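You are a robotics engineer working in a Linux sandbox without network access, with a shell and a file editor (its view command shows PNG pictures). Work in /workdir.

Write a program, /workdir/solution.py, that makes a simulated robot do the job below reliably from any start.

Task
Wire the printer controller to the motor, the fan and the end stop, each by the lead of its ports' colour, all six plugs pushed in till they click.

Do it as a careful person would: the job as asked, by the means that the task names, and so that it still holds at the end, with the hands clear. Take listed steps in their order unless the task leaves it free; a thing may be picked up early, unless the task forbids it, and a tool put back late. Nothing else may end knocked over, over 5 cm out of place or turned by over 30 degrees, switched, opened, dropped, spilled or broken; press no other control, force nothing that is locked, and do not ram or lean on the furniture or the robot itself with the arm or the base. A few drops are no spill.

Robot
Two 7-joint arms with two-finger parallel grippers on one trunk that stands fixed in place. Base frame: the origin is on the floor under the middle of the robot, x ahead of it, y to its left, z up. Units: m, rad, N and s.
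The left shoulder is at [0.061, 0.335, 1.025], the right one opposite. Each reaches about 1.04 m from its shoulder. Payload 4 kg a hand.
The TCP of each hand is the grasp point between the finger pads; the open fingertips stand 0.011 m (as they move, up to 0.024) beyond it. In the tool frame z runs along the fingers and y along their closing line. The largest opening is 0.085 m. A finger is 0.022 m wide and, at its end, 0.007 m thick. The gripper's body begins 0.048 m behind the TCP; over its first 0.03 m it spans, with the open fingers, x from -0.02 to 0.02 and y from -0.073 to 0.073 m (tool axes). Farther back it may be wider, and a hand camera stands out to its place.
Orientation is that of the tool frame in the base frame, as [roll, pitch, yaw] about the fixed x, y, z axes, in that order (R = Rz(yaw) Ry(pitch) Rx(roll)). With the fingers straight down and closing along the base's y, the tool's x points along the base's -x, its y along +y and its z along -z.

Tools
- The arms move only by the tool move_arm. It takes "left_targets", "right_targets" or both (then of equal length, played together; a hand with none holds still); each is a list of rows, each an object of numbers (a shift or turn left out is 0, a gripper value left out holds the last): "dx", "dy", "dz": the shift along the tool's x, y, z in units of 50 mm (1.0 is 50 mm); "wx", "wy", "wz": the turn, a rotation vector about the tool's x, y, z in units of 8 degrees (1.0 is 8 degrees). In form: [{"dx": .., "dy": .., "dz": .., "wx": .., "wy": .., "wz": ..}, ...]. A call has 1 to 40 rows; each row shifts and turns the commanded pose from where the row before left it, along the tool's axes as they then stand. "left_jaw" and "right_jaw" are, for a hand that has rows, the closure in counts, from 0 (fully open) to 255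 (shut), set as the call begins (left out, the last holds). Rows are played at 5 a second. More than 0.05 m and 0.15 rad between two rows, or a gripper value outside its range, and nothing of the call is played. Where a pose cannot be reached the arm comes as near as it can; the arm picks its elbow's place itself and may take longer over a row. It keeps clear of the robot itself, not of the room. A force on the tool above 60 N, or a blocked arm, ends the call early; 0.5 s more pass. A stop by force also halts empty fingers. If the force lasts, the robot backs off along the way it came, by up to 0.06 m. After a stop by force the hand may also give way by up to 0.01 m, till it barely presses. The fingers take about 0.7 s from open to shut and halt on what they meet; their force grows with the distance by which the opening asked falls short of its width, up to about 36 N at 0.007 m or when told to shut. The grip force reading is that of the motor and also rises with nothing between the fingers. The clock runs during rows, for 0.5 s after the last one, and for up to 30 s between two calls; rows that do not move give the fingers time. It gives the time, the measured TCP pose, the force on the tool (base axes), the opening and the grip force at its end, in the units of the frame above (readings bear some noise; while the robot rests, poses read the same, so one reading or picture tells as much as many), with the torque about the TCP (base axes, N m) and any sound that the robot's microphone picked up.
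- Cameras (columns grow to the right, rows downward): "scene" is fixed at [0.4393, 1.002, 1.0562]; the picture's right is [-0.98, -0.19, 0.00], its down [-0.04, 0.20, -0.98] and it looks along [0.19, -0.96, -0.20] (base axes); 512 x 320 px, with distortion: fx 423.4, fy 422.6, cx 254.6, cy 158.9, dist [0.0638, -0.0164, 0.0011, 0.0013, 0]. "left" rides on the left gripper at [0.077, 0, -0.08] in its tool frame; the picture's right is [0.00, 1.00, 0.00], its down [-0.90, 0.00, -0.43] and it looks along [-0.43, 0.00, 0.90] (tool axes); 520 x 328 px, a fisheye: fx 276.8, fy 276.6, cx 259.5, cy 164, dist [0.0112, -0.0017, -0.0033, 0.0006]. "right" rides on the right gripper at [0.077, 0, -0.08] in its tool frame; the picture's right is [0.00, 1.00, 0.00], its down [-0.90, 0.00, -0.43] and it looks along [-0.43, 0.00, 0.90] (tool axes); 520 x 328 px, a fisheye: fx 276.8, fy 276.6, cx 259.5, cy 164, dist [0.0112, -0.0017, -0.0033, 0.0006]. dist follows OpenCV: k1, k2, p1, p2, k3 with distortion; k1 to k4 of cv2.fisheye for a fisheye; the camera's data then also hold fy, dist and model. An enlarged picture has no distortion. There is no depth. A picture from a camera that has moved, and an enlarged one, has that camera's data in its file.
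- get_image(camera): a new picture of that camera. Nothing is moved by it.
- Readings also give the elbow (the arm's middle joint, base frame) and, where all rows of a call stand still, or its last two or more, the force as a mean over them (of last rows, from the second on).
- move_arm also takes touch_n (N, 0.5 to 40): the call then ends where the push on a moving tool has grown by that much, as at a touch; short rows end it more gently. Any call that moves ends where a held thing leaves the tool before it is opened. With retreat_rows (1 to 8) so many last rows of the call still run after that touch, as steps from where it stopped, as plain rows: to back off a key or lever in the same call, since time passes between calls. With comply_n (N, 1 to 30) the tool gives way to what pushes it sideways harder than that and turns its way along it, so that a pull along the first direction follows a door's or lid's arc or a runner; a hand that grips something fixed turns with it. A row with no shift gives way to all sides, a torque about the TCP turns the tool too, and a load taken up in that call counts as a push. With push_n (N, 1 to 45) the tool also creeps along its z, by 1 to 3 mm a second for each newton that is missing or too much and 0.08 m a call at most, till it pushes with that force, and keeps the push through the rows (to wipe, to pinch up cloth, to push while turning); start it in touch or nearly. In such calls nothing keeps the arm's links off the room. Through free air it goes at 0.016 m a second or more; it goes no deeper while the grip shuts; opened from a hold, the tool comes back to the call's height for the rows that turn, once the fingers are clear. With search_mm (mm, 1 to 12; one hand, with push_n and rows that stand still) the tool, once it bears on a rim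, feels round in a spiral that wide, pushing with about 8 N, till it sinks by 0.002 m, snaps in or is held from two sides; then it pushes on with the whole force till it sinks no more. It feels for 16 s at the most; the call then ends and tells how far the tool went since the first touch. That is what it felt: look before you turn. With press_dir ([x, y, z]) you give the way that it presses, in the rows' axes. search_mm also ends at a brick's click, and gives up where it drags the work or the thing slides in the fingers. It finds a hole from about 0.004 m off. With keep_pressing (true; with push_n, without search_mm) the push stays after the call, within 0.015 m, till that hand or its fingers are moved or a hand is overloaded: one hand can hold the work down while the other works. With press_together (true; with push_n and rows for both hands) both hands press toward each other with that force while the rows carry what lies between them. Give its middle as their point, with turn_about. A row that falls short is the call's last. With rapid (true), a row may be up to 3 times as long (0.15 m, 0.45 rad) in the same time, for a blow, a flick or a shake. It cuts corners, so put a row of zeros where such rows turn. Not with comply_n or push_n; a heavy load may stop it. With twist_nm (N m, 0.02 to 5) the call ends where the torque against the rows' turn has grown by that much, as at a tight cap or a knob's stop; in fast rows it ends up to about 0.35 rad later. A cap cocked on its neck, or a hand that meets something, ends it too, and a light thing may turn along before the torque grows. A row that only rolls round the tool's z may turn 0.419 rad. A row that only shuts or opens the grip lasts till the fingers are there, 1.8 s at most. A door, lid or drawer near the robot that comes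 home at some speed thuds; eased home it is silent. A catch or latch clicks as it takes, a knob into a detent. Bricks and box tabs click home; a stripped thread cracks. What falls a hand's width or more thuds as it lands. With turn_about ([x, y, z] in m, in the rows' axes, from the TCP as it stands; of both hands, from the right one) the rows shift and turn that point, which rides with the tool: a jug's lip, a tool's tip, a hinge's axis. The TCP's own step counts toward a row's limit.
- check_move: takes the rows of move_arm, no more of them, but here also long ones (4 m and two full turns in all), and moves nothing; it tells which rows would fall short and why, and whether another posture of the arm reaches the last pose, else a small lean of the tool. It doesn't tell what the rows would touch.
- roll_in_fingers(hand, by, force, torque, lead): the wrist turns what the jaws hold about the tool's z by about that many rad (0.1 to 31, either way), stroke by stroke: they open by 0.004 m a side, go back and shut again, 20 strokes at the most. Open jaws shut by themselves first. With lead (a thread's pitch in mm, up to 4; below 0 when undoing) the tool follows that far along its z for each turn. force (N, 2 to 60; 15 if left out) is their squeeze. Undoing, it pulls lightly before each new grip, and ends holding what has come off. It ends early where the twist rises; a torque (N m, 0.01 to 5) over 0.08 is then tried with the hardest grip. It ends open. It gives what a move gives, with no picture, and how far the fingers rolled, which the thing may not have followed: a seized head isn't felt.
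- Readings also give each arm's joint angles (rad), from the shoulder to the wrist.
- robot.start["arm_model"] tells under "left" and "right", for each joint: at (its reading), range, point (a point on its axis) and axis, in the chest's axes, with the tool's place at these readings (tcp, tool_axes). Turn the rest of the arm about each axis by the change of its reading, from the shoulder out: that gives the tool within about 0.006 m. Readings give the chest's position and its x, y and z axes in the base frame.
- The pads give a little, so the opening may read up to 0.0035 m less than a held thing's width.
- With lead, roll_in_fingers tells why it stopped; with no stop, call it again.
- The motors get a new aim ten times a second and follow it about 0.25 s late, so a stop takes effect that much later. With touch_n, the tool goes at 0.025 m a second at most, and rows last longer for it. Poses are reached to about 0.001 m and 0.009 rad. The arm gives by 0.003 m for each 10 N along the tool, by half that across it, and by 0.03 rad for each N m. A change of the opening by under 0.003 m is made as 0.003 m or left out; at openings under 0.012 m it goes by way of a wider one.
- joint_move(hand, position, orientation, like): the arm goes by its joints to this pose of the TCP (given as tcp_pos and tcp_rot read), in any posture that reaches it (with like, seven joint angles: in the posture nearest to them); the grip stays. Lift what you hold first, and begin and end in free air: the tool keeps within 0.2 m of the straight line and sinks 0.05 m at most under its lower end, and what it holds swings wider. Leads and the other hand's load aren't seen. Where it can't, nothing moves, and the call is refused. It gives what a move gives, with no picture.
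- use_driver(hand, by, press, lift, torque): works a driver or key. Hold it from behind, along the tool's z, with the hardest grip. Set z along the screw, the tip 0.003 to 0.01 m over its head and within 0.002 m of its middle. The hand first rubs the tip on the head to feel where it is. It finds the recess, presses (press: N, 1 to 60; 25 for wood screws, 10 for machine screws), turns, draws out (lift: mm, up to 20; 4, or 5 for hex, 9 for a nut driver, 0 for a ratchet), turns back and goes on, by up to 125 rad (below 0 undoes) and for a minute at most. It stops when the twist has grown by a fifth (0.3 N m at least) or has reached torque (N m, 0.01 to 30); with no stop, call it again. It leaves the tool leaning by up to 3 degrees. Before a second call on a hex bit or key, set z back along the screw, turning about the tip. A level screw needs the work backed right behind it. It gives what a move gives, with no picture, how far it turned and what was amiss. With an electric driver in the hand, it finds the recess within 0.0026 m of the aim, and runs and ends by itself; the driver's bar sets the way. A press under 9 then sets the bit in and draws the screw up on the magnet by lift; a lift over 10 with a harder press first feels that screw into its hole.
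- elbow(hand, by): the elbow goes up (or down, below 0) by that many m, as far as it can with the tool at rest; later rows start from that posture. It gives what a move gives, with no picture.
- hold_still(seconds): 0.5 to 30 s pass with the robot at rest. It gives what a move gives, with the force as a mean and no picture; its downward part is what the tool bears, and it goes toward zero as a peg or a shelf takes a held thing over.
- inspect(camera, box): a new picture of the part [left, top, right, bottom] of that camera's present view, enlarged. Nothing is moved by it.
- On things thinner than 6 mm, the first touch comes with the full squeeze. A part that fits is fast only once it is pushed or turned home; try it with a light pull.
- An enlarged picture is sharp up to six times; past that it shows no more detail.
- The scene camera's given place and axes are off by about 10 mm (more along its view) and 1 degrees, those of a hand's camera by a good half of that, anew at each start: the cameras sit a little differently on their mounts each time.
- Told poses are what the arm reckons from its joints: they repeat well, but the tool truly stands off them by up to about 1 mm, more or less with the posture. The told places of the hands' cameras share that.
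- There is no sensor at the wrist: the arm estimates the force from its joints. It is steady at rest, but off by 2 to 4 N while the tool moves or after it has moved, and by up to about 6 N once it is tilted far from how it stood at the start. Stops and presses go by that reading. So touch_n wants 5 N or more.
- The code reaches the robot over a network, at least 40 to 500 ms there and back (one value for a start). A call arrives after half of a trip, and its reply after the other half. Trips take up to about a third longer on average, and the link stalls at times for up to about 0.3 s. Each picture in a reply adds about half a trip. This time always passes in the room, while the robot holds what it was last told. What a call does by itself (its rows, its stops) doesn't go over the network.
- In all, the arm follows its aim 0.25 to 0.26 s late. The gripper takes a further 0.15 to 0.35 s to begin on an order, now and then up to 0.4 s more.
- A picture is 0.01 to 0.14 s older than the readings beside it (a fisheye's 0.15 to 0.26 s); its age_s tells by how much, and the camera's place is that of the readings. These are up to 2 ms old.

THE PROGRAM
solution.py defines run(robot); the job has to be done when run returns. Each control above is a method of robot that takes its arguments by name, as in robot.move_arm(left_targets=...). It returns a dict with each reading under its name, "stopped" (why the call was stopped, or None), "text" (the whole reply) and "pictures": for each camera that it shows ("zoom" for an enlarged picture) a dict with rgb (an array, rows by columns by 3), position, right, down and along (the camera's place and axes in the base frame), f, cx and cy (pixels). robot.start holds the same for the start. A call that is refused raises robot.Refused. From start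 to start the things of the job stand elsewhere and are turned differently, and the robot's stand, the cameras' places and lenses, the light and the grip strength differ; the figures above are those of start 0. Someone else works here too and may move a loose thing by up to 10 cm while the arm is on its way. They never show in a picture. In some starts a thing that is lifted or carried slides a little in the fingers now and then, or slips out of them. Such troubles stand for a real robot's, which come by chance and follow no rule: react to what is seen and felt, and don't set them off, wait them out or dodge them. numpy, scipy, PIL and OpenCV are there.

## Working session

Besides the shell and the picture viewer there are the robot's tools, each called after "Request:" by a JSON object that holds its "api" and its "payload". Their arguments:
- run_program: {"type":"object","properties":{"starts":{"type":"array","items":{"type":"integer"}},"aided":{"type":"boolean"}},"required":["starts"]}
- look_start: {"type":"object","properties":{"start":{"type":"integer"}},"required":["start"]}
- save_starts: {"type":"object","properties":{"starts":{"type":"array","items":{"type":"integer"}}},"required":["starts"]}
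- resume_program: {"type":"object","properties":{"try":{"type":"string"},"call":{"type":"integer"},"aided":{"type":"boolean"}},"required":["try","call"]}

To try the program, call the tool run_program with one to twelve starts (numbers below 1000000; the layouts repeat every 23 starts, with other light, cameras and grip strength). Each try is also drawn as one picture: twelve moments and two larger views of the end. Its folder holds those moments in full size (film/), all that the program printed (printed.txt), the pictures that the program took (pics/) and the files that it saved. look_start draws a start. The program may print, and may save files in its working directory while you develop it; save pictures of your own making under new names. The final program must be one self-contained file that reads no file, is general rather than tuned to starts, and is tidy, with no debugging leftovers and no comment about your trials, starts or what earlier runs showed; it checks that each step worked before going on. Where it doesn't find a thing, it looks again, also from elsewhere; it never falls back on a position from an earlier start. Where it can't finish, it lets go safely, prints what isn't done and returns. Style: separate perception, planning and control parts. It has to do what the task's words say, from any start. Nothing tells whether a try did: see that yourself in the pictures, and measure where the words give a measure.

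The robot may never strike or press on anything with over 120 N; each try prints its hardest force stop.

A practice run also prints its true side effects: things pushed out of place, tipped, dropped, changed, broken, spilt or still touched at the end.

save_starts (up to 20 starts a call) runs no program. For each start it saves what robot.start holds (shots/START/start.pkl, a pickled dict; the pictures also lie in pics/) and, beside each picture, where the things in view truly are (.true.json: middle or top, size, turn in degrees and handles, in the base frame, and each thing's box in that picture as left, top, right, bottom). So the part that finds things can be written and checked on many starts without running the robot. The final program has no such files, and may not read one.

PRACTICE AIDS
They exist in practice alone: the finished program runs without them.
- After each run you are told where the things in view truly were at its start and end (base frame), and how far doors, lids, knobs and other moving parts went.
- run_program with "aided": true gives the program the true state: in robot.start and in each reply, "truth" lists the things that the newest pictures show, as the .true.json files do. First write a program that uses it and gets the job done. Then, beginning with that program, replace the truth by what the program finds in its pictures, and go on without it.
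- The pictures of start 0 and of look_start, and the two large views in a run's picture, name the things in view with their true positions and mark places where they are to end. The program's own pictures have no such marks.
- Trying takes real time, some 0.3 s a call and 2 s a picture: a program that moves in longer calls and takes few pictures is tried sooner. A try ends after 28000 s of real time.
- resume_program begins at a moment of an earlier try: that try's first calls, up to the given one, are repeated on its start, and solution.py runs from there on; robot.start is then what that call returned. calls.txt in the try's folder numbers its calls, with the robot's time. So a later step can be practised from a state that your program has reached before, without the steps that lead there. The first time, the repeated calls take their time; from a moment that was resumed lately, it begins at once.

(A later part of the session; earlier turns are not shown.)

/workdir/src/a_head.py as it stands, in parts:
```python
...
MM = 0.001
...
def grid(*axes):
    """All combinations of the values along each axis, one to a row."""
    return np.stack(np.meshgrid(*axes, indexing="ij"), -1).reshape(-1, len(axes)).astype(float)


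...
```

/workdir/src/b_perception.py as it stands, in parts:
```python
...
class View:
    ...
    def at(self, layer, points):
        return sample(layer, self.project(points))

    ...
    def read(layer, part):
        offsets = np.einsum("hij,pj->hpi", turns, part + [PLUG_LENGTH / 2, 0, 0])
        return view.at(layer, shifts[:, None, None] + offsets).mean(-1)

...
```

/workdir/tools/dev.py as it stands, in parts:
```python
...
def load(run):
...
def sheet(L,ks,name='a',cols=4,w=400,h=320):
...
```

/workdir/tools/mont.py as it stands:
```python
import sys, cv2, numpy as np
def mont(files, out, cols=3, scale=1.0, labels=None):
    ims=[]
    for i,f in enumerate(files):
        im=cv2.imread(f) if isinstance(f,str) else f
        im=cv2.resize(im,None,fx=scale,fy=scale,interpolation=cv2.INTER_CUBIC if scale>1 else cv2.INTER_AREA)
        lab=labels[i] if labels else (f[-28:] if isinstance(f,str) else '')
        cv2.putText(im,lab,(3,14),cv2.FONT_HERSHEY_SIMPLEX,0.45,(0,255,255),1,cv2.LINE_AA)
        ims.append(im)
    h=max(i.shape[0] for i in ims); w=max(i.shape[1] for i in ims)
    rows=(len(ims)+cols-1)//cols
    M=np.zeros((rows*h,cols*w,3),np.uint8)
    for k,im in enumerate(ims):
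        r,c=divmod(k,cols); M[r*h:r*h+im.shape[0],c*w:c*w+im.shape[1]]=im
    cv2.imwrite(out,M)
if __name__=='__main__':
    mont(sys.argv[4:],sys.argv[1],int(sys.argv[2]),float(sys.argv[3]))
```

Request:
{"api": "run_program", "payload": {"starts": [1024,1025,1026,1027,1028,1029,1030,1031,1032,1033,1034,1018]}}

```text
start 1024: the program ran to its end; ended at 601 s after 278 calls; force stops 0; side effects: none; picture: runs/032_start1024/film.png
truly, at the start (base frame, m): blue lead middle [0.603, 0.35, 0.744]; blue plug middle [0.644, 0.448, 0.746], turned -54.0 degrees; blue plug middle [0.717, 0.358, 0.745], turned -60.0 degrees; red lead middle [0.594, 0.344, 0.743]; red plug middle [0.686, 0.397, 0.745], turned -87.0 degrees; red plug middle [0.691, 0.298, 0.745], turned -86.0 degrees; yellow lead middle [0.624, 0.066, 0.743]; yellow plug middle [0.703, 0.142, 0.745], turned -76.0 degrees; yellow plug middle [0.73, 0.036, 0.745], turned -76.0 degrees; red stepper driver middle [0.638, -0.05, 0.751], turned -94.0 degrees; two way terminal block middle [0.558, -0.2, 0.75], turned -82.0 degrees; purple stepper driver middle [0.638, -0.105, 0.751], turned -78.0 degrees; four way terminal block middle [0.558, -0.26, 0.75], turned -96.0 degrees; purple stepper driver middle [0.698, -0.05, 0.751], turned -99.0 degrees; purple stepper driver middle [0.698, -0.105, 0.751], turned -84.0 degrees
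truly, at the end (base frame, m): blue lead middle [0.655, 0.352, 0.76]; blue plug middle [0.736, 0.439, 0.774], turned -88.0 degrees; blue plug middle [0.736, 0.33, 0.774], turned -89.0 degrees; red lead middle [0.652, 0.225, 0.756]; red plug middle [0.736, 0.28, 0.774], turned -90.0 degrees; red plug middle [0.736, 0.14, 0.774], turned -91.0 degrees; yellow lead middle [0.648, 0.147, 0.755]; yellow plug middle [0.736, 0.23, 0.774], turned -90.0 degrees; yellow plug middle [0.736, 0.065, 0.774], turned -90.0 degrees; finned heat sink middle [0.558, -0.335, 0.748], turned -85.0 degrees; red stepper driver middle [0.638, -0.05, 0.751], turned -94.0 degrees; four way terminal block middle [0.558, -0.26, 0.75], turned -96.0 degrees; purple stepper driver middle [0.698, -0.05, 0.751], turned -99.0 degrees
Setback: the red plug slid too far in the fingers.
Done: all six plugs clicked and are seen to be home.

start 1025: the program ran to its end; ended at 744 s after 359 calls; force stops 0; side effects: none; picture: runs/032_start1025/film.png
truly, at the start (base frame, m): blue lead middle [0.419, 0.178, 0.743]; blue plug middle [0.407, 0.284, 0.745], turned -22.0 degrees; blue plug middle [0.5, 0.247, 0.745], turned -22.0 degrees; red lead middle [0.666, 0.105, 0.743]; red plug middle [0.585, 0.175, 0.745], turned 21.0 degrees; red plug middle [0.679, 0.211, 0.745], turned 21.0 degrees; yellow lead middle [0.836, 0.117, 0.743]; yellow plug middle [0.769, 0.205, 0.745], turned 7.0 degrees; yellow plug middle [0.879, 0.219, 0.745], turned 7.0 degrees
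truly, at the end (base frame, m): blue lead middle [0.514, 0.146, 0.754]; blue plug middle [0.46, 0.236, 0.774], turned 0.0 degrees; blue plug middle [0.57, 0.236, 0.773], turned 0.0 degrees; red lead middle [0.687, 0.147, 0.756]; red plug middle [0.62, 0.236, 0.774], turned 0.0 degrees; red plug middle [0.76, 0.236, 0.773], turned -2.0 degrees; yellow lead middle [0.753, 0.147, 0.757]; yellow plug middle [0.67, 0.236, 0.774], turned 0.0 degrees; yellow plug middle [0.835, 0.236, 0.774], turned 0.0 degrees; red stepper driver middle [0.95, 0.138, 0.751], turned -4.0 degrees; purple stepper driver middle [0.95, 0.198, 0.751], turned -9.0 degrees
Setback: the fingers did not close on the yellow plug alone.
Done: all six plugs clicked and are seen to be home.

start 1026: the program ran to its end; ended at 490 s after 221 calls; force stops 0; side effects: none; picture: runs/032_start1026/film.png
truly, at the start (base frame, m): blue lead middle [0.604, 0.504, 0.743]; blue plug middle [0.706, 0.535, 0.745], turned -101.0 degrees; blue plug middle [0.687, 0.437, 0.745], turned -101.0 degrees; red lead middle [0.585, 0.247, 0.743]; red plug middle [0.66, 0.322, 0.745], turned -73.0 degrees; red plug middle [0.689, 0.226, 0.745], turned -73.0 degrees; yellow lead middle [0.618, 0.093, 0.743]; yellow plug middle [0.727, 0.111, 0.745], turned -111.0 degrees; yellow plug middle [0.688, 0.008, 0.745], turned -111.0 degrees; red stepper driver middle [0.638, -0.05, 0.751], turned -94.0 degrees
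truly, at the end (base frame, m): blue lead middle [0.644, 0.385, 0.757]; blue plug middle [0.737, 0.44, 0.774], turned -90.0 degrees; blue plug middle [0.736, 0.33, 0.774], turned -90.0 degrees; red lead middle [0.646, 0.21, 0.757]; red plug middle [0.736, 0.28, 0.774], turned -90.0 degrees; red plug middle [0.736, 0.14, 0.774], turned -90.0 degrees; yellow lead middle [0.647, 0.147, 0.759]; yellow plug middle [0.736, 0.229, 0.774], turned -90.0 degrees; yellow plug middle [0.736, 0.065, 0.774], turned -90.0 degrees; red stepper driver middle [0.638, -0.05, 0.751], turned -94.0 degrees; finned heat sink middle [0.558, -0.335, 0.748], turned -85.0 degrees; four way terminal block middle [0.558, -0.26, 0.75], turned -96.0 degrees; purple stepper driver middle [0.698, -0.05, 0.751], turned -99.0 degrees; two way terminal block middle [0.558, -0.2, 0.75], turned -82.0 degrees
Done: all six plugs clicked and are seen to be home.

start 1027: the program ran to its end; ended at 519 s after 242 calls; force stops 0; side effects: none; picture: runs/032_start1027/film.png
truly, at the start (base frame, m): blue lead middle [0.531, 0.349, 0.744]; blue plug middle [0.637, 0.368, 0.745], turned -107.0 degrees; blue plug middle [0.606, 0.273, 0.746], turned -108.0 degrees; red lead middle [0.568, 0.274, 0.743]; red plug middle [0.662, 0.325, 0.745], turned -89.0 degrees; red plug middle [0.663, 0.225, 0.745], turned -89.0 degrees; yellow lead middle [0.611, 0.108, 0.743]; yellow plug middle [0.713, 0.148, 0.745], turned -98.0 degrees; yellow plug middle [0.697, 0.04, 0.745], turned -98.0 degrees; two way terminal block middle [0.558, -0.2, 0.75], turned -82.0 degrees; red stepper driver middle [0.638, -0.05, 0.751], turned -94.0 degrees; purple stepper driver middle [0.638, -0.105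, 0.751], turned -78.0 degrees; four way terminal block middle [0.558, -0.26, 0.75], turned -96.0 degrees
truly, at the end (base frame, m): blue lead middle [0.645, 0.385, 0.757]; blue plug middle [0.737, 0.44, 0.774], turned -90.0 degrees; blue plug middle [0.737, 0.33, 0.774], turned -90.0 degrees; red lead middle [0.646, 0.211, 0.757]; red plug middle [0.737, 0.28, 0.774], turned -90.0 degrees; red plug middle [0.736, 0.14, 0.773], turned -90.0 degrees; yellow lead middle [0.647, 0.146, 0.757]; yellow plug middle [0.737, 0.23, 0.774], turned -90.0 degrees; yellow plug middle [0.736, 0.065, 0.774], turned -90.0 degrees; red stepper driver middle [0.638, -0.05, 0.751], turned -94.0 degrees; finned heat sink middle [0.558, -0.335, 0.748], turned -85.0 degrees; four way terminal block middle [0.558, -0.26, 0.75], turned -96.0 degrees; purple stepper driver middle [0.698, -0.05, 0.751], turned -99.0 degrees
Done: all six plugs clicked and are seen to be home.

start 1028: the program ran to its end; ended at 627 s after 279 calls; force stops 0; side effects: none; picture: runs/032_start1028/film.png
truly, at the start (base frame, m): blue lead middle [0.42, 0.075, 0.743]; blue plug middle [0.435, 0.181, 0.745], turned -36.0 degrees; blue plug middle [0.516, 0.122, 0.745], turned -36.0 degrees; red lead middle [0.671, 0.053, 0.743]; red plug middle [0.611, 0.136, 0.745], turned 12.0 degrees; red plug middle [0.709, 0.158, 0.745], turned 12.0 degrees; yellow lead middle [0.832, 0.027, 0.743]; yellow plug middle [0.732, 0.073, 0.745], turned 35.0 degrees; yellow plug middle [0.822, 0.137, 0.745], turned 35.0 degrees
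truly, at the end (base frame, m): blue lead middle [0.514, 0.144, 0.758]; blue plug middle [0.46, 0.236, 0.774], turned 0.0 degrees; blue plug middle [0.57, 0.236, 0.774], turned -1.0 degrees; red lead middle [0.683, 0.146, 0.757]; red plug middle [0.62, 0.236, 0.774], turned 0.0 degrees; red plug middle [0.76, 0.236, 0.774], turned 0.0 degrees; yellow lead middle [0.755, 0.147, 0.758]; yellow plug middle [0.67, 0.236, 0.774], turned 0.0 degrees; yellow plug middle [0.835, 0.236, 0.774], turned -1.0 degrees; red stepper driver middle [0.95, 0.138, 0.751], turned -4.0 degrees
Setback: the yellow plug did not stay between the fingers.
Done: all six plugs clicked and are seen to be home.

start 1029: the program ran to its end; ended at 598 s after 277 calls; force stops 0; side effects: none; picture: runs/032_start1029/film.png
truly, at the start (base frame, m): blue lead middle [0.476, 0.15, 0.744]; blue plug middle [0.443, 0.252, 0.745], turned -11.0 degrees; blue plug middle [0.542, 0.234, 0.746], turned -10.0 degrees; red lead middle [0.553, 0.197, 0.743]; red plug middle [0.551, 0.304, 0.745], turned -27.0 degrees; red plug middle [0.641, 0.258, 0.745], turned -27.0 degrees; yellow lead middle [0.866, 0.253, 0.743]; yellow plug middle [0.781, 0.323, 0.745], turned 20.0 degrees; yellow plug middle [0.884, 0.361, 0.745], turned 21.0 degrees
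truly, at the end (base frame, m): blue lead middle [0.513, 0.245, 0.754]; blue plug middle [0.46, 0.336, 0.774], turned 0.0 degrees; blue plug middle [0.57, 0.336, 0.773], turned 0.0 degrees; red lead middle [0.688, 0.248, 0.756]; red plug middle [0.62, 0.336, 0.774], turned 0.0 degrees; red plug middle [0.76, 0.336, 0.773], turned 0.0 degrees; yellow lead middle [0.754, 0.247, 0.756]; yellow plug middle [0.67, 0.336, 0.774], turned 1.0 degrees; yellow plug middle [0.835, 0.336, 0.774], turned -1.0 degrees; red stepper driver middle [0.95, 0.238, 0.751], turned -4.0 degrees; purple stepper driver middle [0.95, 0.298, 0.751], turned -9.0 degrees
Setback: the red plug did not stay between the fingers.
Done: all six plugs clicked and are seen to be home.

start 1030: the program ran to its end; ended at 645 s after 286 calls; force stops 0; side effects: none; picture: runs/032_start1030/film.png
truly, at the start (base frame, m): blue lead middle [0.482, 0.041, 0.744]; blue plug middle [0.41, 0.12, 0.745], turned 18.0 degrees; blue plug middle [0.496, 0.144, 0.745], turned 19.0 degrees; red lead middle [0.588, 0.067, 0.743]; red plug middle [0.557, 0.168, 0.745], turned -11.0 degrees; red plug middle [0.654, 0.151, 0.745], turned -11.0 degrees; yellow lead middle [0.736, 0.116, 0.743]; yellow plug middle [0.748, 0.226, 0.745], turned -36.0 degrees; yellow plug middle [0.836, 0.16, 0.745], turned -36.0 degrees
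truly, at the end (base frame, m): blue lead middle [0.514, 0.144, 0.758]; blue plug middle [0.46, 0.236, 0.774], turned -2.0 degrees; blue plug middle [0.57, 0.236, 0.774], turned 0.0 degrees; red lead middle [0.689, 0.147, 0.757]; red plug middle [0.62, 0.236, 0.774], turned 0.0 degrees; red plug middle [0.76, 0.236, 0.773], turned 0.0 degrees; yellow lead middle [0.753, 0.147, 0.756]; yellow plug middle [0.67, 0.236, 0.774], turned 0.0 degrees; yellow plug middle [0.835, 0.236, 0.774], turned 0.0 degrees; red stepper driver middle [0.95, 0.138, 0.751], turned -4.0 degrees; purple stepper driver middle [0.95, 0.198, 0.751], turned -9.0 degrees
Done: all six plugs clicked and are seen to be home.

start 1031: the program ran to its end; ended at 612 s after 283 calls; force stops 0; side effects: none; picture: runs/032_start1031/film.png
truly, at the start (base frame, m): blue lead middle [0.465, 0.209, 0.743]; blue plug middle [0.392, 0.288, 0.745], turned 15.0 degrees; blue plug middle [0.489, 0.313, 0.745], turned 15.0 degrees; red lead middle [0.697, 0.248, 0.743]; red plug middle [0.627, 0.329, 0.745], turned 13.0 degrees; red plug middle [0.724, 0.351, 0.745], turned 13.0 degrees; yellow lead middle [0.807, 0.158, 0.743]; yellow plug middle [0.721, 0.227, 0.746], turned 21.0 degrees; yellow plug middle [0.823, 0.267, 0.745], turned 21.0 degrees
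truly, at the end (base frame, m): blue lead middle [0.515, 0.244, 0.757]; blue plug middle [0.46, 0.336, 0.774], turned 0.0 degrees; blue plug middle [0.57, 0.336, 0.774], turned 0.0 degrees; red lead middle [0.69, 0.246, 0.757]; red plug middle [0.62, 0.336, 0.774], turned 0.0 degrees; red plug middle [0.76, 0.336, 0.774], turned 0.0 degrees; yellow lead middle [0.753, 0.247, 0.759]; yellow plug middle [0.67, 0.336, 0.774], turned 0.0 degrees; yellow plug middle [0.835, 0.336, 0.774], turned 1.0 degrees; red stepper driver middle [0.95, 0.238, 0.751], turned -4.0 degrees; purple stepper driver middle [0.95, 0.298, 0.751], turned -9.0 degrees
Done: all six plugs clicked and are seen to be home.

start 1032: the program ran to its end; ended at 461 s after 210 calls; force stops 0; side effects: none; picture: runs/032_start1032/film.png
truly, at the start (base frame, m): blue lead middle [0.615, 0.424, 0.743]; blue plug middle [0.71, 0.474, 0.745], turned -90.0 degrees; blue plug middle [0.709, 0.374, 0.745], turned -90.0 degrees; red lead middle [0.563, 0.364, 0.744]; red plug middle [0.66, 0.409, 0.745], turned -93.0 degrees; red plug middle [0.654, 0.309, 0.745], turned -93.0 degrees; yellow lead middle [0.578, 0.0, 0.743]; yellow plug middle [0.626, 0.099, 0.745], turned -56.0 degrees; yellow plug middle [0.687, 0.007, 0.745], turned -56.0 degrees; finned heat sink middle [0.558, -0.335, 0.748], turned -85.0 degrees; four way terminal block middle [0.558, -0.26, 0.75], turned -96.0 degrees; two way terminal block middle [0.558, -0.2, 0.75], turned -82.0 degrees
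truly, at the end (base frame, m): blue lead middle [0.644, 0.385, 0.757]; blue plug middle [0.737, 0.44, 0.774], turned -90.0 degrees; blue plug middle [0.737, 0.33, 0.774], turned -90.0 degrees; red lead middle [0.646, 0.21, 0.757]; red plug middle [0.737, 0.28, 0.774], turned -90.0 degrees; red plug middle [0.736, 0.14, 0.774], turned -90.0 degrees; yellow lead middle [0.647, 0.147, 0.759]; yellow plug middle [0.736, 0.229, 0.774], turned -90.0 degrees; yellow plug middle [0.736, 0.065, 0.774], turned -90.0 degrees; red stepper driver middle [0.638, -0.05, 0.751], turned -94.0 degrees; finned heat sink middle [0.558, -0.335, 0.748], turned -85.0 degrees; four way terminal block middle [0.558, -0.26, 0.75], turned -96.0 degrees; purple stepper driver middle [0.698, -0.05, 0.751], turned -99.0 degrees
Done: all six plugs clicked and are seen to be home.

start 1033: the program ran to its end; ended at 799 s after 344 calls; force stops 0; side effects: none; picture: runs/032_start1033/film.png
truly, at the start (base frame, m): blue lead middle [0.441, 0.169, 0.743]; blue plug middle [0.408, 0.27, 0.745], turned -9.0 degrees; blue plug middle [0.506, 0.254, 0.745], turned -9.0 degrees; red lead middle [0.682, 0.12, 0.743]; red plug middle [0.592, 0.178, 0.745], turned 29.0 degrees; red plug middle [0.679, 0.227, 0.745], turned 29.0 degrees; yellow lead middle [0.822, 0.1, 0.743]; yellow plug middle [0.772, 0.198, 0.745], turned -3.0 degrees; yellow plug middle [0.882, 0.192, 0.745], turned -3.0 degrees
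truly, at the end (base frame, m): blue lead middle [0.515, 0.144, 0.757]; blue plug middle [0.46, 0.236, 0.774], turned 0.0 degrees; blue plug middle [0.57, 0.236, 0.774], turned 0.0 degrees; red lead middle [0.689, 0.146, 0.757]; red plug middle [0.62, 0.236, 0.774], turned 0.0 degrees; red plug middle [0.76, 0.236, 0.774], turned -1.0 degrees; yellow lead middle [0.732, 0.191, 0.766]; yellow plug middle [0.67, 0.236, 0.774], turned 0.0 degrees; yellow plug middle [0.835, 0.236, 0.774], turned -2.0 degrees; red stepper driver middle [0.95, 0.138, 0.751], turned -4.0 degrees; purple stepper driver middle [0.95, 0.198, 0.751], turned -9.0 degrees
Setback: the yellow plug slid too far in the fingers.
Done: all six plugs clicked and are seen to be home.

start 1034: the program ran to its end; ended at 582 s after 272 calls; force stops 0; side effects: none; picture: runs/032_start1034/film.png
truly, at the start (base frame, m): blue lead middle [0.401, 0.189, 0.743]; blue plug middle [0.401, 0.296, 0.745], turned -28.0 degrees; blue plug middle [0.489, 0.248, 0.745], turned -28.0 degrees; red lead middle [0.597, 0.162, 0.743]; red plug middle [0.536, 0.25, 0.745], turned 7.0 degrees; red plug middle [0.636, 0.262, 0.745], turned 7.0 degrees; yellow lead middle [0.793, 0.103, 0.743]; yellow plug middle [0.747, 0.203, 0.745], turned -5.0 degrees; yellow plug middle [0.856, 0.193, 0.745], turned -5.0 degrees
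truly, at the end (base frame, m): blue lead middle [0.514, 0.194, 0.758]; blue plug middle [0.46, 0.286, 0.774], turned 0.0 degrees; blue plug middle [0.57, 0.286, 0.774], turned 0.0 degrees; red lead middle [0.69, 0.196, 0.758]; red plug middle [0.62, 0.286, 0.774], turned 0.0 degrees; red plug middle [0.76, 0.286, 0.774], turned 0.0 degrees; yellow lead middle [0.753, 0.197, 0.757]; yellow plug middle [0.67, 0.286, 0.774], turned 1.0 degrees; yellow plug middle [0.835, 0.286, 0.774], turned -1.0 degrees; red stepper driver middle [0.95, 0.188, 0.751], turned -4.0 degrees
Done: all six plugs clicked and are seen to be home.

start 1018: the program ran to its end; ended at 470 s after 227 calls; force stops 0; side effects: none; picture: runs/032_start1018/film.png
truly, at the start (base frame, m): blue lead middle [0.491, 0.263, 0.742]; blue plug middle [0.561, 0.344, 0.745], turned -69.0 degrees; blue plug middle [0.597, 0.25, 0.746], turned -69.0 degrees; red lead middle [0.622, 0.231, 0.743]; red plug middle [0.702, 0.263, 0.745], turned -78.0 degrees; red plug middle [0.722, 0.165, 0.745], turned -79.0 degrees; yellow lead middle [0.62, 0.076, 0.743]; yellow plug middle [0.716, 0.13, 0.745], turned -91.0 degrees; yellow plug middle [0.714, 0.02, 0.745], turned -91.0 degrees; two way terminal block middle [0.558, -0.2, 0.75], turned -82.0 degrees; red stepper driver middle [0.638, -0.05, 0.751], turned -94.0 degrees; purple stepper driver middle [0.638, -0.105, 0.751], turned -78.0 degrees; four way terminal block middle [0.558, -0.26, 0.75], turned -96.0 degrees; purple stepper driver middle [0.698, -0.05, 0.751], turned -99.0 degrees; purple stepper driver middle [0.698, -0.105, 0.751], turned -84.0 degrees
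truly, at the end (base frame, m): blue lead middle [0.644, 0.385, 0.757]; blue plug middle [0.737, 0.44, 0.774], turned -90.0 degrees; blue plug middle [0.736, 0.33, 0.774], turned -90.0 degrees; red lead middle [0.653, 0.236, 0.757]; red plug middle [0.736, 0.28, 0.774], turned -90.0 degrees; red plug middle [0.736, 0.14, 0.774], turned -90.0 degrees; yellow lead middle [0.647, 0.147, 0.757]; yellow plug middle [0.736, 0.23, 0.774], turned -90.0 degrees; yellow plug middle [0.736, 0.065, 0.774], turned -90.0 degrees; finned heat sink middle [0.558, -0.335, 0.748], turned -85.0 degrees; four way terminal block middle [0.558, -0.26, 0.75], turned -96.0 degrees; red stepper driver middle [0.638, -0.05, 0.751], turned -94.0 degrees
Done: all six plugs clicked and are seen to be home.
```

```bash
cd /workdir && cp -r src /tmp/src_032; cat /tmp/margin2.txt; for d in runs/032_start*; do echo $d $(grep -o 'find_seam() -> [^ ]*' $d/out.txt) $(grep -oP 'look_in_hand Plug\(\w+ <\[\s*\S+\s+\K\S+' $d/out.txt | tr '\n' ' ') search:$(grep -c search_mm $d/out.txt) reseat:$(grep -c '> reseat' $d/out.txt); done; python3 tools/presses.py 2.8 030 032 | cut -c1-170
```

```text
rough blue   21 none 0.97/0.6 warm 0.95/0.6 cool 0.97/0.8 green 0.97/0.6 pink 0.97/0.6 dark 0.96/0.6 light 0.97/0.6 sheen 0.95/0.6
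rough red    22 none 0.97/0.7 warm 0.97/0.7 cool 0.96/0.7 green 0.96/0.7 pink 0.97/0.7 dark 0.97/0.7 light 0.97/0.7 sheen 0.97/0.7
rough yellow 27 none 1.00/0.7 warm 0.97/0.7 cool 1.00/0.7 green 1.00/0.7 pink 0.96/0.7 dark 1.00/0.7 light 1.00/0.7 sheen 1.00/0.7
flat  blue   21 none 0.84/1.4 warm 0.78/1.4 cool 0.78/1.4 green 0.84/1.4 pink 0.84/1.4 dark 0.84/1.4 light 0.82/1.4 sheen 0.83/1.4
flat  red    22 none 0.88/0.0 warm 0.88/0.0 cool 0.87/0.0 green 0.88/0.0 pink 0.88/0.0 dark 0.88/0.0 light 0.83/0.1 sheen 0.88/0.0
flat  yellow 27 none 0.88/0.0 warm 0.88/0.0 cool 0.88/0.0 green 0.88/0.0 pink 0.88/0.0 dark 0.88/0.0 light 0.88/0.0 sheen 0.88/0.0
hand  blue   22 none 0.95/0.1 warm 0.89/0.2 cool 1.00/0.2 green 0.95/0.1 pink 0.95/0.1 dark 0.95/0.1 light 0.97/0.1 sheen 0.86/0.1
hand  red    25 none 0.98/1.3 warm 0.98/1.2 cool 0.98/1.3 green 0.98/1.3 pink 0.98/1.2 dark 0.94/1.4 light 0.98/1.2 sheen 0.98/1.2
hand  yellow 30 none 0.81/0.8 warm 0.62/1.0 cool 0.80/0.7 green 0.78/1.0 pink 0.81/0.7 dark 0.61/0.8 light 0.83/0.7 sheen 0.72/0.8
port  blue   22 none 0.89/0.0 warm 0.82/0.1 cool 0.96/0.1 green 0.84/0.1 pink 0.84/0.0 dark 0.84/0.1 light 0.91/0.1 sheen 0.82/0.1
port  red    22 none 0.81/0.0 warm 0.81/0.0 cool 0.81/0.0 green 0.81/0.0 pink 0.81/0.0 dark 0.81/0.0 light 0.81/0.0 sheen 0.81/0.0
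port  yellow 22 none 0.98/0.0 warm 0.96/0.0 cool 0.98/0.0 green 0.96/0.0 pink 0.98/0.0 dark 0.96/0.0 light 0.98/0.0 sheen 0.98/0.0
runs/032_start1018 find_seam() -> 0.0011 0.35 0.09 0.33 0.27 -0.12 0.08 0.37 0.31 0.28 0.21 0.17 0.55 search:0 reseat:0
runs/032_start1024 find_seam() -> 0.0004 -0.68 -0.46 0.01 -0.23 -0.58 -0.18 -0.39 -0.31 -0.93 0.02 -0.19 -0.25 -0.26 -0.47 -0.47 search:0 reseat:0
runs/032_start1025 find_seam() -> -0.0011 -0.25 0.15 0.1 0.13 0.05 -0. 0.16 -0.07 0.33 0.38 0.3 -0.15 0.15 0.06 search:0 reseat:2
runs/032_start1026 find_seam() -> 0.0019 -1.39 -1.16 -1.16 -1.33 -0.98 -1.31 -0.87 -0.81 -1.08 -1.17 -1.09 search:0 reseat:0
runs/032_start1027 find_seam() -> 0.0002 0.05 0.32 0.27 0.17 0.48 0.03 0.32 0.47 0.57 -0.06 0.34 0.15 0.1 search:0 reseat:0
runs/032_start1028 find_seam() -> -0.0001 -0.2 -0.06 -0.03 -0.26 0.05 0.12 -0.26 -0. -0.37 0.14 -0.06 0.06 0.2 -0.16 -0.15 search:0 reseat:0
runs/032_start1029 find_seam() -> -0.0001 0.32 0.41 0.24 -0.01 0.09 -0.06 0.06 0.07 -0.09 0.34 0.35 1.61 1.26 search:0 reseat:0
runs/032_start1030 find_seam() -> 0.0008 -0.16 -0.54 -0.32 -0.07 -0.14 0.15 -0.02 -0.4 -0.07 0.02 -0.42 -0.7 -0.29 -0.31 search:0 reseat:0
runs/032_start1031 find_seam() -> 0.0007 0.56 0.3 -0.01 0.09 0.04 0.3 0.17 0.48 0.55 0.35 0.24 -0.06 0.2 0.55 0.12 search:1 reseat:1
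runs/032_start1032 find_seam() -> 0.0001 0.17 0.07 0.13 -0.12 0.37 0.23 0.26 0.11 0.23 0. 0.02 -0.19 search:0 reseat:0
runs/032_start1033 find_seam() -> 0.0003 0.19 2.02 -0.15 -0.3 0.03 0.32 -0.5 0.09 -0.38 -0.59 -0.05 0.13 -0.08 -0.34 -0.09 -0.08 -0.22 -0.4 search:0 reseat:0
runs/032_start1034 find_seam() -> 0.0007 -0.42 -0.06 -0.36 -0.33 0.1 -0.42 0.24 -0.1 -0.22 0.11 -0.34 0.03 -0.11 0.02 search:0 reseat:0
030 1012 #205 end stop/yel   19.4 -4N 0d | 20.1 -30N 1d | 21.4 -27N 3d | 32.3 -2N 5d snap blk | 32.3 -1N 5d | 32.4 -1N 5d
030 1013 #57 controller/y   21.3 -3N 2d | 27.7 -27N 5d snap | 27.1 -4N 3d | 29.5 -1N 2d
030 1013 #75 end stop/yel R 23.9 -14N 1d | 29.2 -28N 3d snap | 28.6 -6N 1d | 28.6 0N 1d
030 1015 #73 end stop/yel R 21.9 -17N 1d | 23.6 -28N 2d | 31.5 -3N 3d snap blk | 31.4 -3N 3d | 32.1 0N 3d
030 1015 #154 controller/b   21.7 -0N 2d | 27.8 -27N 4d snap | 27.3 -4N 2d | 27.3 0N 2d
030 1017 #73 end stop/yel R 28.1 -11N 1d snap | 28.9 -28N 3d | 28.2 -5N 1d | 28.2 -1N 1d
030 1017 #175 fan/red      R 24.9 -17N 2d | 30.1 -28N 3d snap | 29.5 -5N 1d | 29.5 -0N 1d
030 1020 #75 end stop/yel R 74.3 -15N 1d | 78.4 -29N 3d snap | 77.5 -5N 1d | 78.9 0N 1d
030 1020 #164 fan/red      R 74.7 -14N 2d | 80.0 -27N 3d snap | 79.0 -4N 1d | 78.9 -0N 1d
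030 1021 #132 fan/red      R 29.4 -10N 1d snap | 31.0 -26N 3d | 30.0 -5N 1d | 30.0 2N 1d
030 1021 #239 controller/y   22.6 -18N 2d | 28.8 -28N 3d snap | 28.4 -4N 1d | 31.3 0N 1d
030 1022 #85 end stop/yel R 22.6 -15N 1d | 23.0 -29N 3d | 28.1 0N 4d blk | 31.6 1N 8d blk | 31.7 -4N 9d | 11.0 1N 8d
030 1022 #224 end stop/yel R 22.1 -16N 2d | 22.9 -28N 3d | 33.6 -2N 4d snap blk | 33.6 -4N 4d | 33.9 -4N 4d
030 1022 #305 fan/red        27.5 -14N 2d snap | 28.0 -29N 3d | 27.5 -5N 1d | 29.1 0N 1d
030 1023 #87 controller/b   20.3 -3N 1d | 21.0 -29N 2d | 27.0 -35N 3d snap | 25.7 -3N 1d | 27.7 -0N 1d
030 1023 #170 end stop/yel   26.8 -1N 1d snap | 27.6 -28N 3d | 27.0 -5N 2d | 26.9 -1N 1d
032 1018 #144 end stop/yel   26.9 -0N 1d snap | 28.3 -27N 3d | 27.2 -4N 2d | 27.2 0N 2d
032 1024 #60 controller/b   27.7 -1N 1d snap | 29.3 -30N 3d | 28.5 -4N 2d | 29.4 -1N 2d
032 1024 #266 controller/y   27.7 -1N 1d snap | 29.8 -29N 3d | 28.9 -5N 2d | 28.9 0N 2d
032 1025 #67 controller/y   26.4 -13N 2d snap | 26.9 -28N 3d | 26.3 -4N 1d | 29.9 1N 1d
032 1025 #130 motor/blue     26.8 -2N 1d snap | 27.5 -28N 3d | 27.0 -6N 1d | 27.0 -1N 1d
032 1025 #174 fan/red      R 24.0 -13N 1d | 29.5 -28N 3d snap | 28.5 -5N 1d | 28.5 -1N 1d
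032 1025 #330 fan/red [29] R 27.5 -1N 0d | 29.1 -28N 3d | 28.3 -4N 1d | 28.2 -0N 1d
032 1026 #179 controller/r   21.4 -2N 1d snap | 22.9 -29N 3d | 22.0 -2N 1d | 22.0 -1N 1d
032 1026 #207 end stop/yel   20.8 -2N 0d | 21.4 -29N 1d | 23.0 -29N 3d | 32.9 -3N 6d snap blk | 33.0 -5N 6d | 32.9 -2N 6d
032 1028 #107 end stop/yel R 25.2 -13N 2d | 29.9 -28N 3d snap | 29.4 -5N 1d | 29.4 -1N 1d
032 1028 #210 controller/b   26.7 4N 1d snap | 27.5 -28N 3d | 27.1 -4N 1d | 27.1 -0N 1d
032 1030 #115 motor/blue     22.5 -2N 2d | 28.4 -26N 4d snap | 27.7 -4N 2d | 29.6 -1N 2d
032 1031 #87 end stop/yel R 21.9 -18N 1d | 22.3 -28N 3d | 22.9 -3N 4d blk | 24.3 -2N 9d blk | 24.3 -4N 9d | 2.8 1N 9d
032 1031 #100 end stop/yel R 24.5 -8N 2d | 29.3 -28N 4d snap | 29.0 -4N 2d | 29.0 1N 2d
032 1033 #221 fan/red      R 29.3 -10N 1d snap | 30.9 -27N 3d | 30.1 -4N 1d | 32.5 -4N 0d
```

```bash
cd /workdir && python3 - <<'E'
exec(open('/workdir/tools/dev.py').read())
import re
M={}
for i,s in enumerate((1026,1018,1025,1030,1031,1034,1024,1027)):
    d=f'032_start{s}'; t=open(f'runs/{d}/out.txt').read(); k=int(re.search(r'#(\d+) inspect.*\n\s*= find_seam',t).group(1)); L=load(d); M[s]=L[k]
    v,hand=L[k]['view'],L[k]['hand']; across=np.arange(-9,9.1,0.5)*MM
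    print(s,L[k]['opening'],v.at(v.brightness,hand(grid([11*MM],across,np.arange(0,12)*MM))).reshape(len(across),-1).mean(1).round().astype(int))
sheet(M,list(M),w=330,h=330)
E
```

```text
1026 0.0 [58 47 38 37 35 33 33 32 32 32 31 64 64 64 64 64 64 64 64 64 63 28 28 29 65 65 66 65 65 65 66 66 66 37 36 36 36]
1018 0.0 [28 22 22 22 21 21 21 20 19 20 56 56 57 57 57 56 56 56 56 23 23 23 55 56 56 56 56 56 56 56 56 56 16 17 17 18 19]
1025 0.0 [21 21 21 20 20 43 53 53 53 53 53 53 53 53 50 22 22 22 53 53 54 53 54 53 54 54 54 54 14 15 16 16 17 18 19 19 20]
1030 0.0 [22 21 21 21 20 20 19 19 18 53 52 53 52 51 52 52 51 52 35 23 23 28 51 53 52 52 52 52 52 52 52 43 16 16 18 18 18]
1031 0.0 [17 17 17 17 16 16 15 15 14 44 44 44 44 44 43 43 43 43 29 17 17 40 43 43 43 43 43 43 43 43 43 16 12 13 13 14 14]
1034 0.0 [14 13 13 13 13 12 12 12 11 37 37 37 37 37 37 37 37 37 15 14 14 27 37 37 37 37 37 37 37 37 37 14 10 11 11 11 12]
1024 0.0 [32 32 32 30 30 30 29 29 53 55 55 55 56 55 55 55 55 51 23 23 23 55 55 55 55 54 55 55 55 55 55 30 30 30 31 31 31]
1027 0.0 [25 25 25 24 24 23 23 23 59 59 59 59 59 59 59 59 59 35 25 26 39 59 59 59 59 59 59 59 59 59 39 21 22 23 24 25 26]
```

View /workdir/view/a.png

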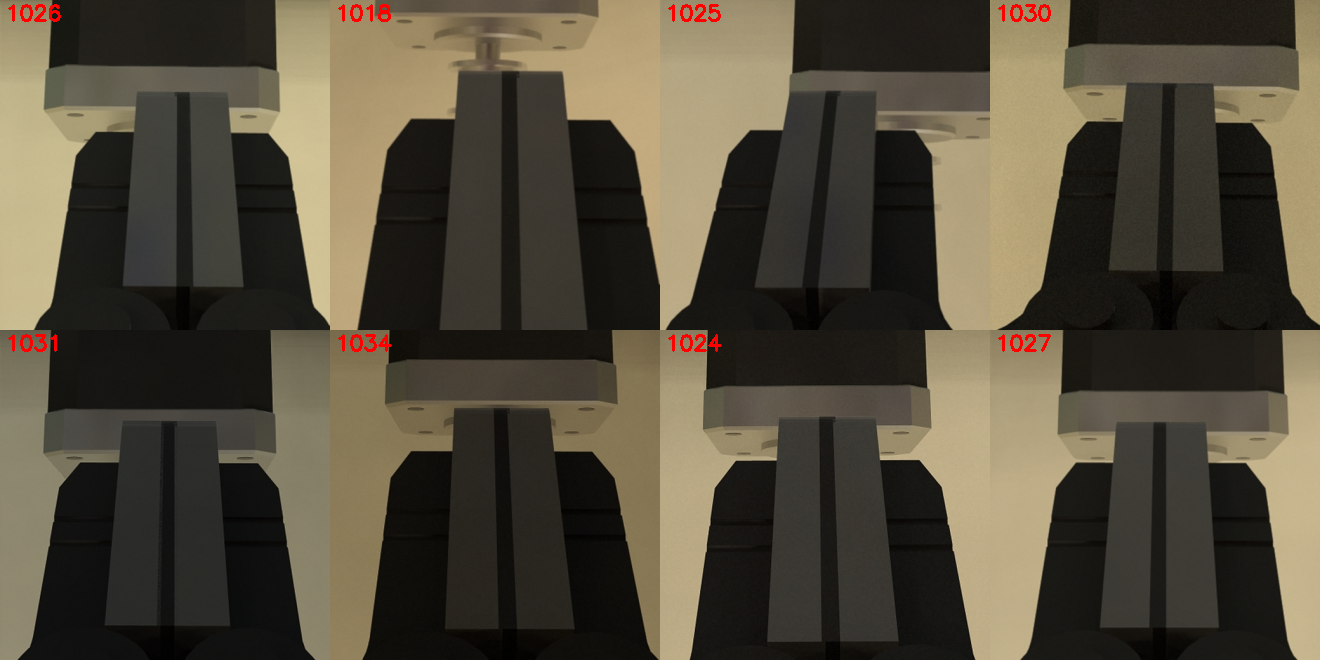

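```bash
cd /workdir && grep -E 'calibrate' runs/032_start1026/out.txt | cut -c1-420; python3 - <<'E'
exec(open('/workdir/tools/dev.py').read())
import re
np.set_printoptions(linewidth=250)
d='032_start1026'; t=open(f'runs/{d}/out.txt').read(); L=load(d); M={}
for k in list(map(int,re.findall(r'look_in_hand\(.*\n\s*#(\d+)',t)))[:4]:
    v,hand=L[k]['view'],L[k]['hand']; across=np.arange(-17,17.1,0.5)*MM; M[k]=L[k]
    print(k,L[k]['opening'],v.at(v.brightness,hand(grid([11*MM],across,np.arange(0,12)*MM))).reshape(len(across),-1).mean(1).round().astype(int))
sheet(M,list(M),w=380,h=380)
E
```

```text
     = calibrate() -> [<[ 2.33  2.92 -3.49] [ 0.4 -0.9 -0.1]>, Row controller<[747.48 281.08 774.51] [ 0.   0.  -0.8]> motor<[747.   441.25 774.65] [ 0.   0.  -0.8]> fan<[747.77 141.22 774.59] [ 0.   0.  -0.8]> end stop<[748.1   65.97 774.67] [ 0.   0.  -0.8]>, [0.07 0.11 0.04 0.06 0.1  0.07 0.12 0.46 0.36 0.34 0.07 0.11 0.2  0.14 0.08 0.07 0.07 0.1 ]] 0.3s
53 0.0178 [28 28 48 91 91 91 91 91 92 92 92 92 86 35 35 36 49 46 64 72 73 74 76 78 80 81 79 79 80 81 81 81 81 79 76 73 70 66 64 64 64 63 63 63 61 61 58 47 45 45 37 37 37 98 98 98 97 98 97 98 98 98 98 33 34 35 37 38 38]
56 0.0178 [26 26 26 80 84 83 83 83 83 83 83 83 83 40 32 32 40 46 42 58 64 66 67 67 67 66 65 61 60 61 61 61 60 60 58 56 53 51 51 53 54 54 54 54 53 52 51 45 40 41 35 33 33 56 83 83 83 83 83 83 83 83 83 61 37 38 38 38 38]
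83 0.0178 [28 28 31 93 93 94 94 94 94 94 94 95 95 35 35 35 50 47 66 75 79 82 83 85 85 85 84 82 82 82 82 82 82 81 79 76 73 70 68 69 68 67 67 66 66 65 63 54 44 44 37 37 37 97 98 98 98 98 98 98 98 98 98 37 36 37 37 37 37]
108 0.0133 [29 28 28 28 28 27 27 28 74 75 74 75 75 75 75 76 75 76 30 30 30 40 28 42 47 48 50 50 51 53 53 53 54 54 55 55 54 52 52 53 50 47 44 35 49 33 33 34 76 81 81 81 81 81 81 81 82 82 39 32 32 33 33 33 34 34 40 49 58]
```

View /workdir/view/a.png

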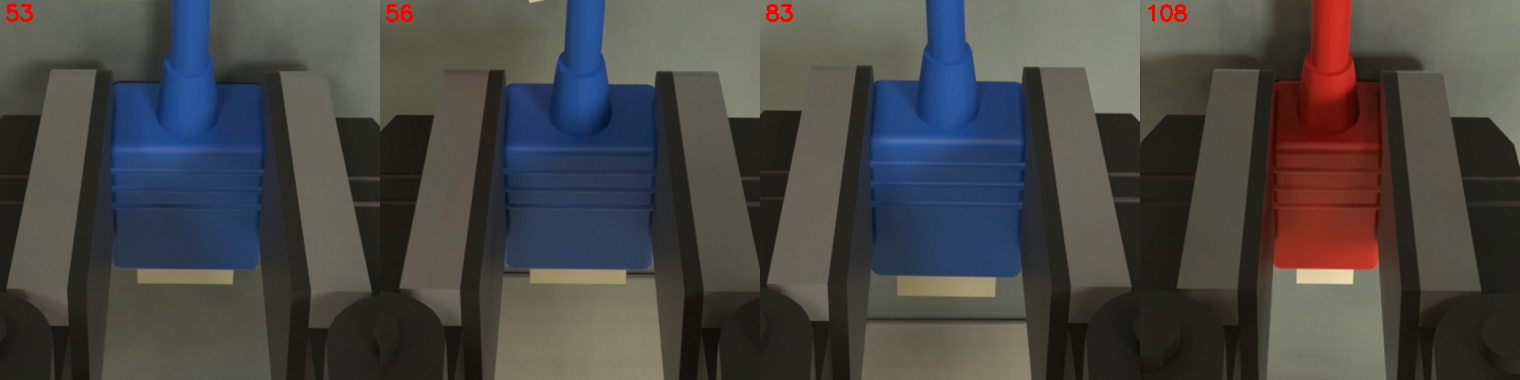

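```bash
cd /workdir; ls; wc -l src/*.py; cat src/a_head.py
```

```text
e.py
pics
runs
shots
solution.py
src
start0
tools
view
  198 src/a_head.py
  552 src/b_perception.py
  421 src/c_planning.py
  601 src/d_control.py
 1772 total
"""Wires a printer controller to its motor, its fan and its end stop.

The left hand does the work. Its camera finds the row of boxes, calibrates
itself on the port patches and the fingers, and locates each plug, first on the
bench and again between the fingers. Each plug is pushed in until it is heard to
click. A port that is too far off for an upright hand gets its plug by way of
the controller's port of the same colour, which holds the plug while the hand
takes it again at a slant.

Frames: a plug's origin is the middle of its body's front face, with x along
the nose and z up. A port's frame is that of a plug seated in it.
"""
import itertools
import re
from contextlib import suppress
from dataclasses import dataclass
from functools import cached_property, lru_cache

import cv2
import numpy as np
from scipy.ndimage import gaussian_filter1d, map_coordinates
from scipy.optimize import least_squares
from scipy.spatial.transform import Rotation

MM = 0.001
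DEG = np.pi / 180
UP = np.array([0.0, 0.0, 1.0])

# The leads.
COLOURS = ("blue", "red", "yellow")
PLUG_WIDTH = {"blue": 18.2 * MM, "red": 13 * MM, "yellow": 15.6 * MM}
PLUG_LENGTH, PLUG_HEIGHT, PLUG_ROUNDING = 22 * MM, 11 * MM, 0.65 * MM
RIM_GLOSS = 0.15 * MM  # the colour ends this far inside a body's outline
NOSE_LENGTH, NOSE_INSET = 6.35 * MM, 3 * MM
BOOT_RADIUS, CABLE_WIDTH = 3.3 * MM, 4 * MM
SLACK_SPAN = 0.28  # over this distance a lead still has its slack

# The boxes. A block is (from, to) along the x, y and z of a box's middle port.
DEVICE = {"blue": "motor", "red": "fan", "yellow": "end stop"}
PATCH_SIZE = (32.1 * MM, 22.1 * MM)
PORT_PITCH, PORT_HEIGHT = 50 * MM, 33.9 * MM
BLOCKS = {
    "controller": [((0, -78, -35), (70, 78, 28))],
    "motor": [((0, -27, -35), (52, 27, 27)), ((3, -22, 27), (49, 22, 68)), ((17, -9, 68), (35, 9, 90))],
    "fan": [((0, -27, -35), (46, 27, 27)), ((12, -27, 27), (32, 27, 80))],
    "end stop": [((0, -25, -35), (46, 25, 29)), ((8, -17, 29), (36, 17, 48))],
}
TYPICAL_BENCH = 0.74  # only to aim the first look; the height is then measured
BACK_ROOM = 0.2  # a wall may stand behind the boxes: the arm goes no farther than this behind their fronts

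# The left arm.
SHOULDER = np.array([0.06, 0.33, 1.025])
WRIST_BEHIND_TCP, TIPS_BEYOND_TCP = 0.3095, 24 * MM
UPPER_ARM, FOREARM = 0.421, 0.314
SWIVEL = 68 * DEG  # of the elbow, from straight up toward the robot's middle
MOST_BEND, MOST_TWIST = 1.92, 2.8  # of the wrist
LEAST_REACH, EASY_REACH, FULL_REACH = 0.33, 0.715, 0.728  # from the shoulder to the wrist
FULL_OPENING, FINGER_WIDTH, FINGER_THICKNESS = 85.2 * MM, 22 * MM, 7.5 * MM
SEAM = np.array([[FINGER_WIDTH / 2, 0, 0], [FINGER_WIDTH / 2, 0, 12 * MM]])  # between the shut fingers


# ---------------------------------------------------------------- geometry

class Pose:
    """A position p with axes R."""

    def __init__(self, p=(0, 0, 0), R=None):
        self.p = np.array(p, float)
        self.R = np.eye(3) if R is None else np.array(R, float)

    @classmethod
    def from_vector(cls, vector):
        return cls(vector[:3], turn(vector[3:6]))

    def vector(self):
        return np.r_[self.p, Rotation.from_matrix(self.R).as_rotvec()]

    def __matmul__(self, other):
        return Pose(self(other.p), self.R @ other.R)

    def __call__(self, points):
        return np.asarray(points) @ self.R.T + self.p

    def inverse(self):
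        return Pose(-self.p @ self.R, self.R.T)

    def moved(self, shift):
        return Pose(self.p + shift, self.R)

    @property
    def heading(self):
        return np.arctan2(self.R[1, 0], self.R[0, 0])


def turn(rotation_vector):
    return Rotation.from_rotvec(rotation_vector).as_matrix()


def level(point, heading):
    return Pose(point, turn(heading * UP))


def unit(vectors):
    return vectors / np.maximum(np.linalg.norm(vectors, axis=-1, keepdims=True), 1e-12)


def wrapped(angle, middle=0.0):
    return (angle - middle + np.pi) % (2 * np.pi) - np.pi + middle


def grid(*axes):
    """All combinations of the values along each axis, one to a row."""
    return np.stack(np.meshgrid(*axes, indexing="ij"), -1).reshape(-1, len(axes)).astype(float)


def corners(low, high):
    return grid(*zip(low, high))


def body_box(colour):
    half = PLUG_WIDTH[colour] / 2
    return np.array([-PLUG_LENGTH, -half, -PLUG_HEIGHT / 2]), np.array([0, half, PLUG_HEIGHT / 2])


def nose_box(colour):
    high = np.array([NOSE_LENGTH, PLUG_WIDTH[colour] / 2 - NOSE_INSET, PLUG_HEIGHT / 2 - NOSE_INSET])
    return high * [0, -1, -1], high


def tail_box(length):
    return (np.array([-PLUG_LENGTH - length, -BOOT_RADIUS, -BOOT_RADIUS]),
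            np.array([-PLUG_LENGTH, BOOT_RADIUS, BOOT_RADIUS]))


@dataclass(eq=False)
class Port:
    box: str
    colour: str
    pose: Pose
    filled: bool = False

    def __post_init__(self):
        self.plug_at = self.pose.p  # where the plug that belongs here was last seen or left

    def __str__(self):
        return f"the {self.box}'s {self.colour} port"


@dataclass(eq=False)
class Plug:
    colour: str
    pose: Pose
    score: float = 0.0
    views: tuple = ()  # the pictures in which it was found
    port: Port = None  # where it belongs

    @property
    def middle(self):
        return self.pose([-PLUG_LENGTH / 2, 0, 0])


class Row:
    """The four boxes with their six ports, from the pose of each box's middle port."""

    def __init__(self, boxes):
        self.boxes = boxes
        self.ports = [Port("controller", colour, boxes["controller"] @ Pose([0, (1 - k) * PORT_PITCH, 0]))
                      for k, colour in enumerate(COLOURS)]
        self.ports += [Port(DEVICE[colour], colour, boxes[DEVICE[colour]]) for colour in COLOURS]
        self.bench = np.mean([pose.p[2] for pose in boxes.values()]) - PORT_HEIGHT
        self.heading = boxes["controller"].heading
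        ends = [port.pose.p for port in self.ports[3:] if port.colour != "red"]
        self.frame = level([*np.mean(ends, 0)[:2], self.bench], self.heading)

    def ports_of(self, colour):
        """The controller's port and the device's port of a colour."""
        return [port for port in self.ports if port.colour == colour]

    def opposite(self, port):
        """The port at the other end of a port's lead."""
        return next(other for other in self.ports_of(port.colour) if other is not port)

    def blocks(self, without=None):
        """The boxes and the seated plugs, each as a pose with a low and a high corner."""
        blocks = [(pose, np.array(low) * MM, np.array(high) * MM)
                  for box, pose in self.boxes.items() for low, high in BLOCKS[box]]
        return blocks + [(port.pose, *box) for port in self.ports if port.filled and port is not without
                         for box in (body_box(port.colour), tail_box(25 * MM))]

    def clearance(self, points, without=None):
        """The least distance from any of the points to a block."""
        gaps = []
        for pose, low, high in self.blocks(without):
            local = pose.inverse()(points)
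            gaps.append(np.linalg.norm(local - np.clip(local, low, high), axis=-1).min())
        return min(gaps)
```

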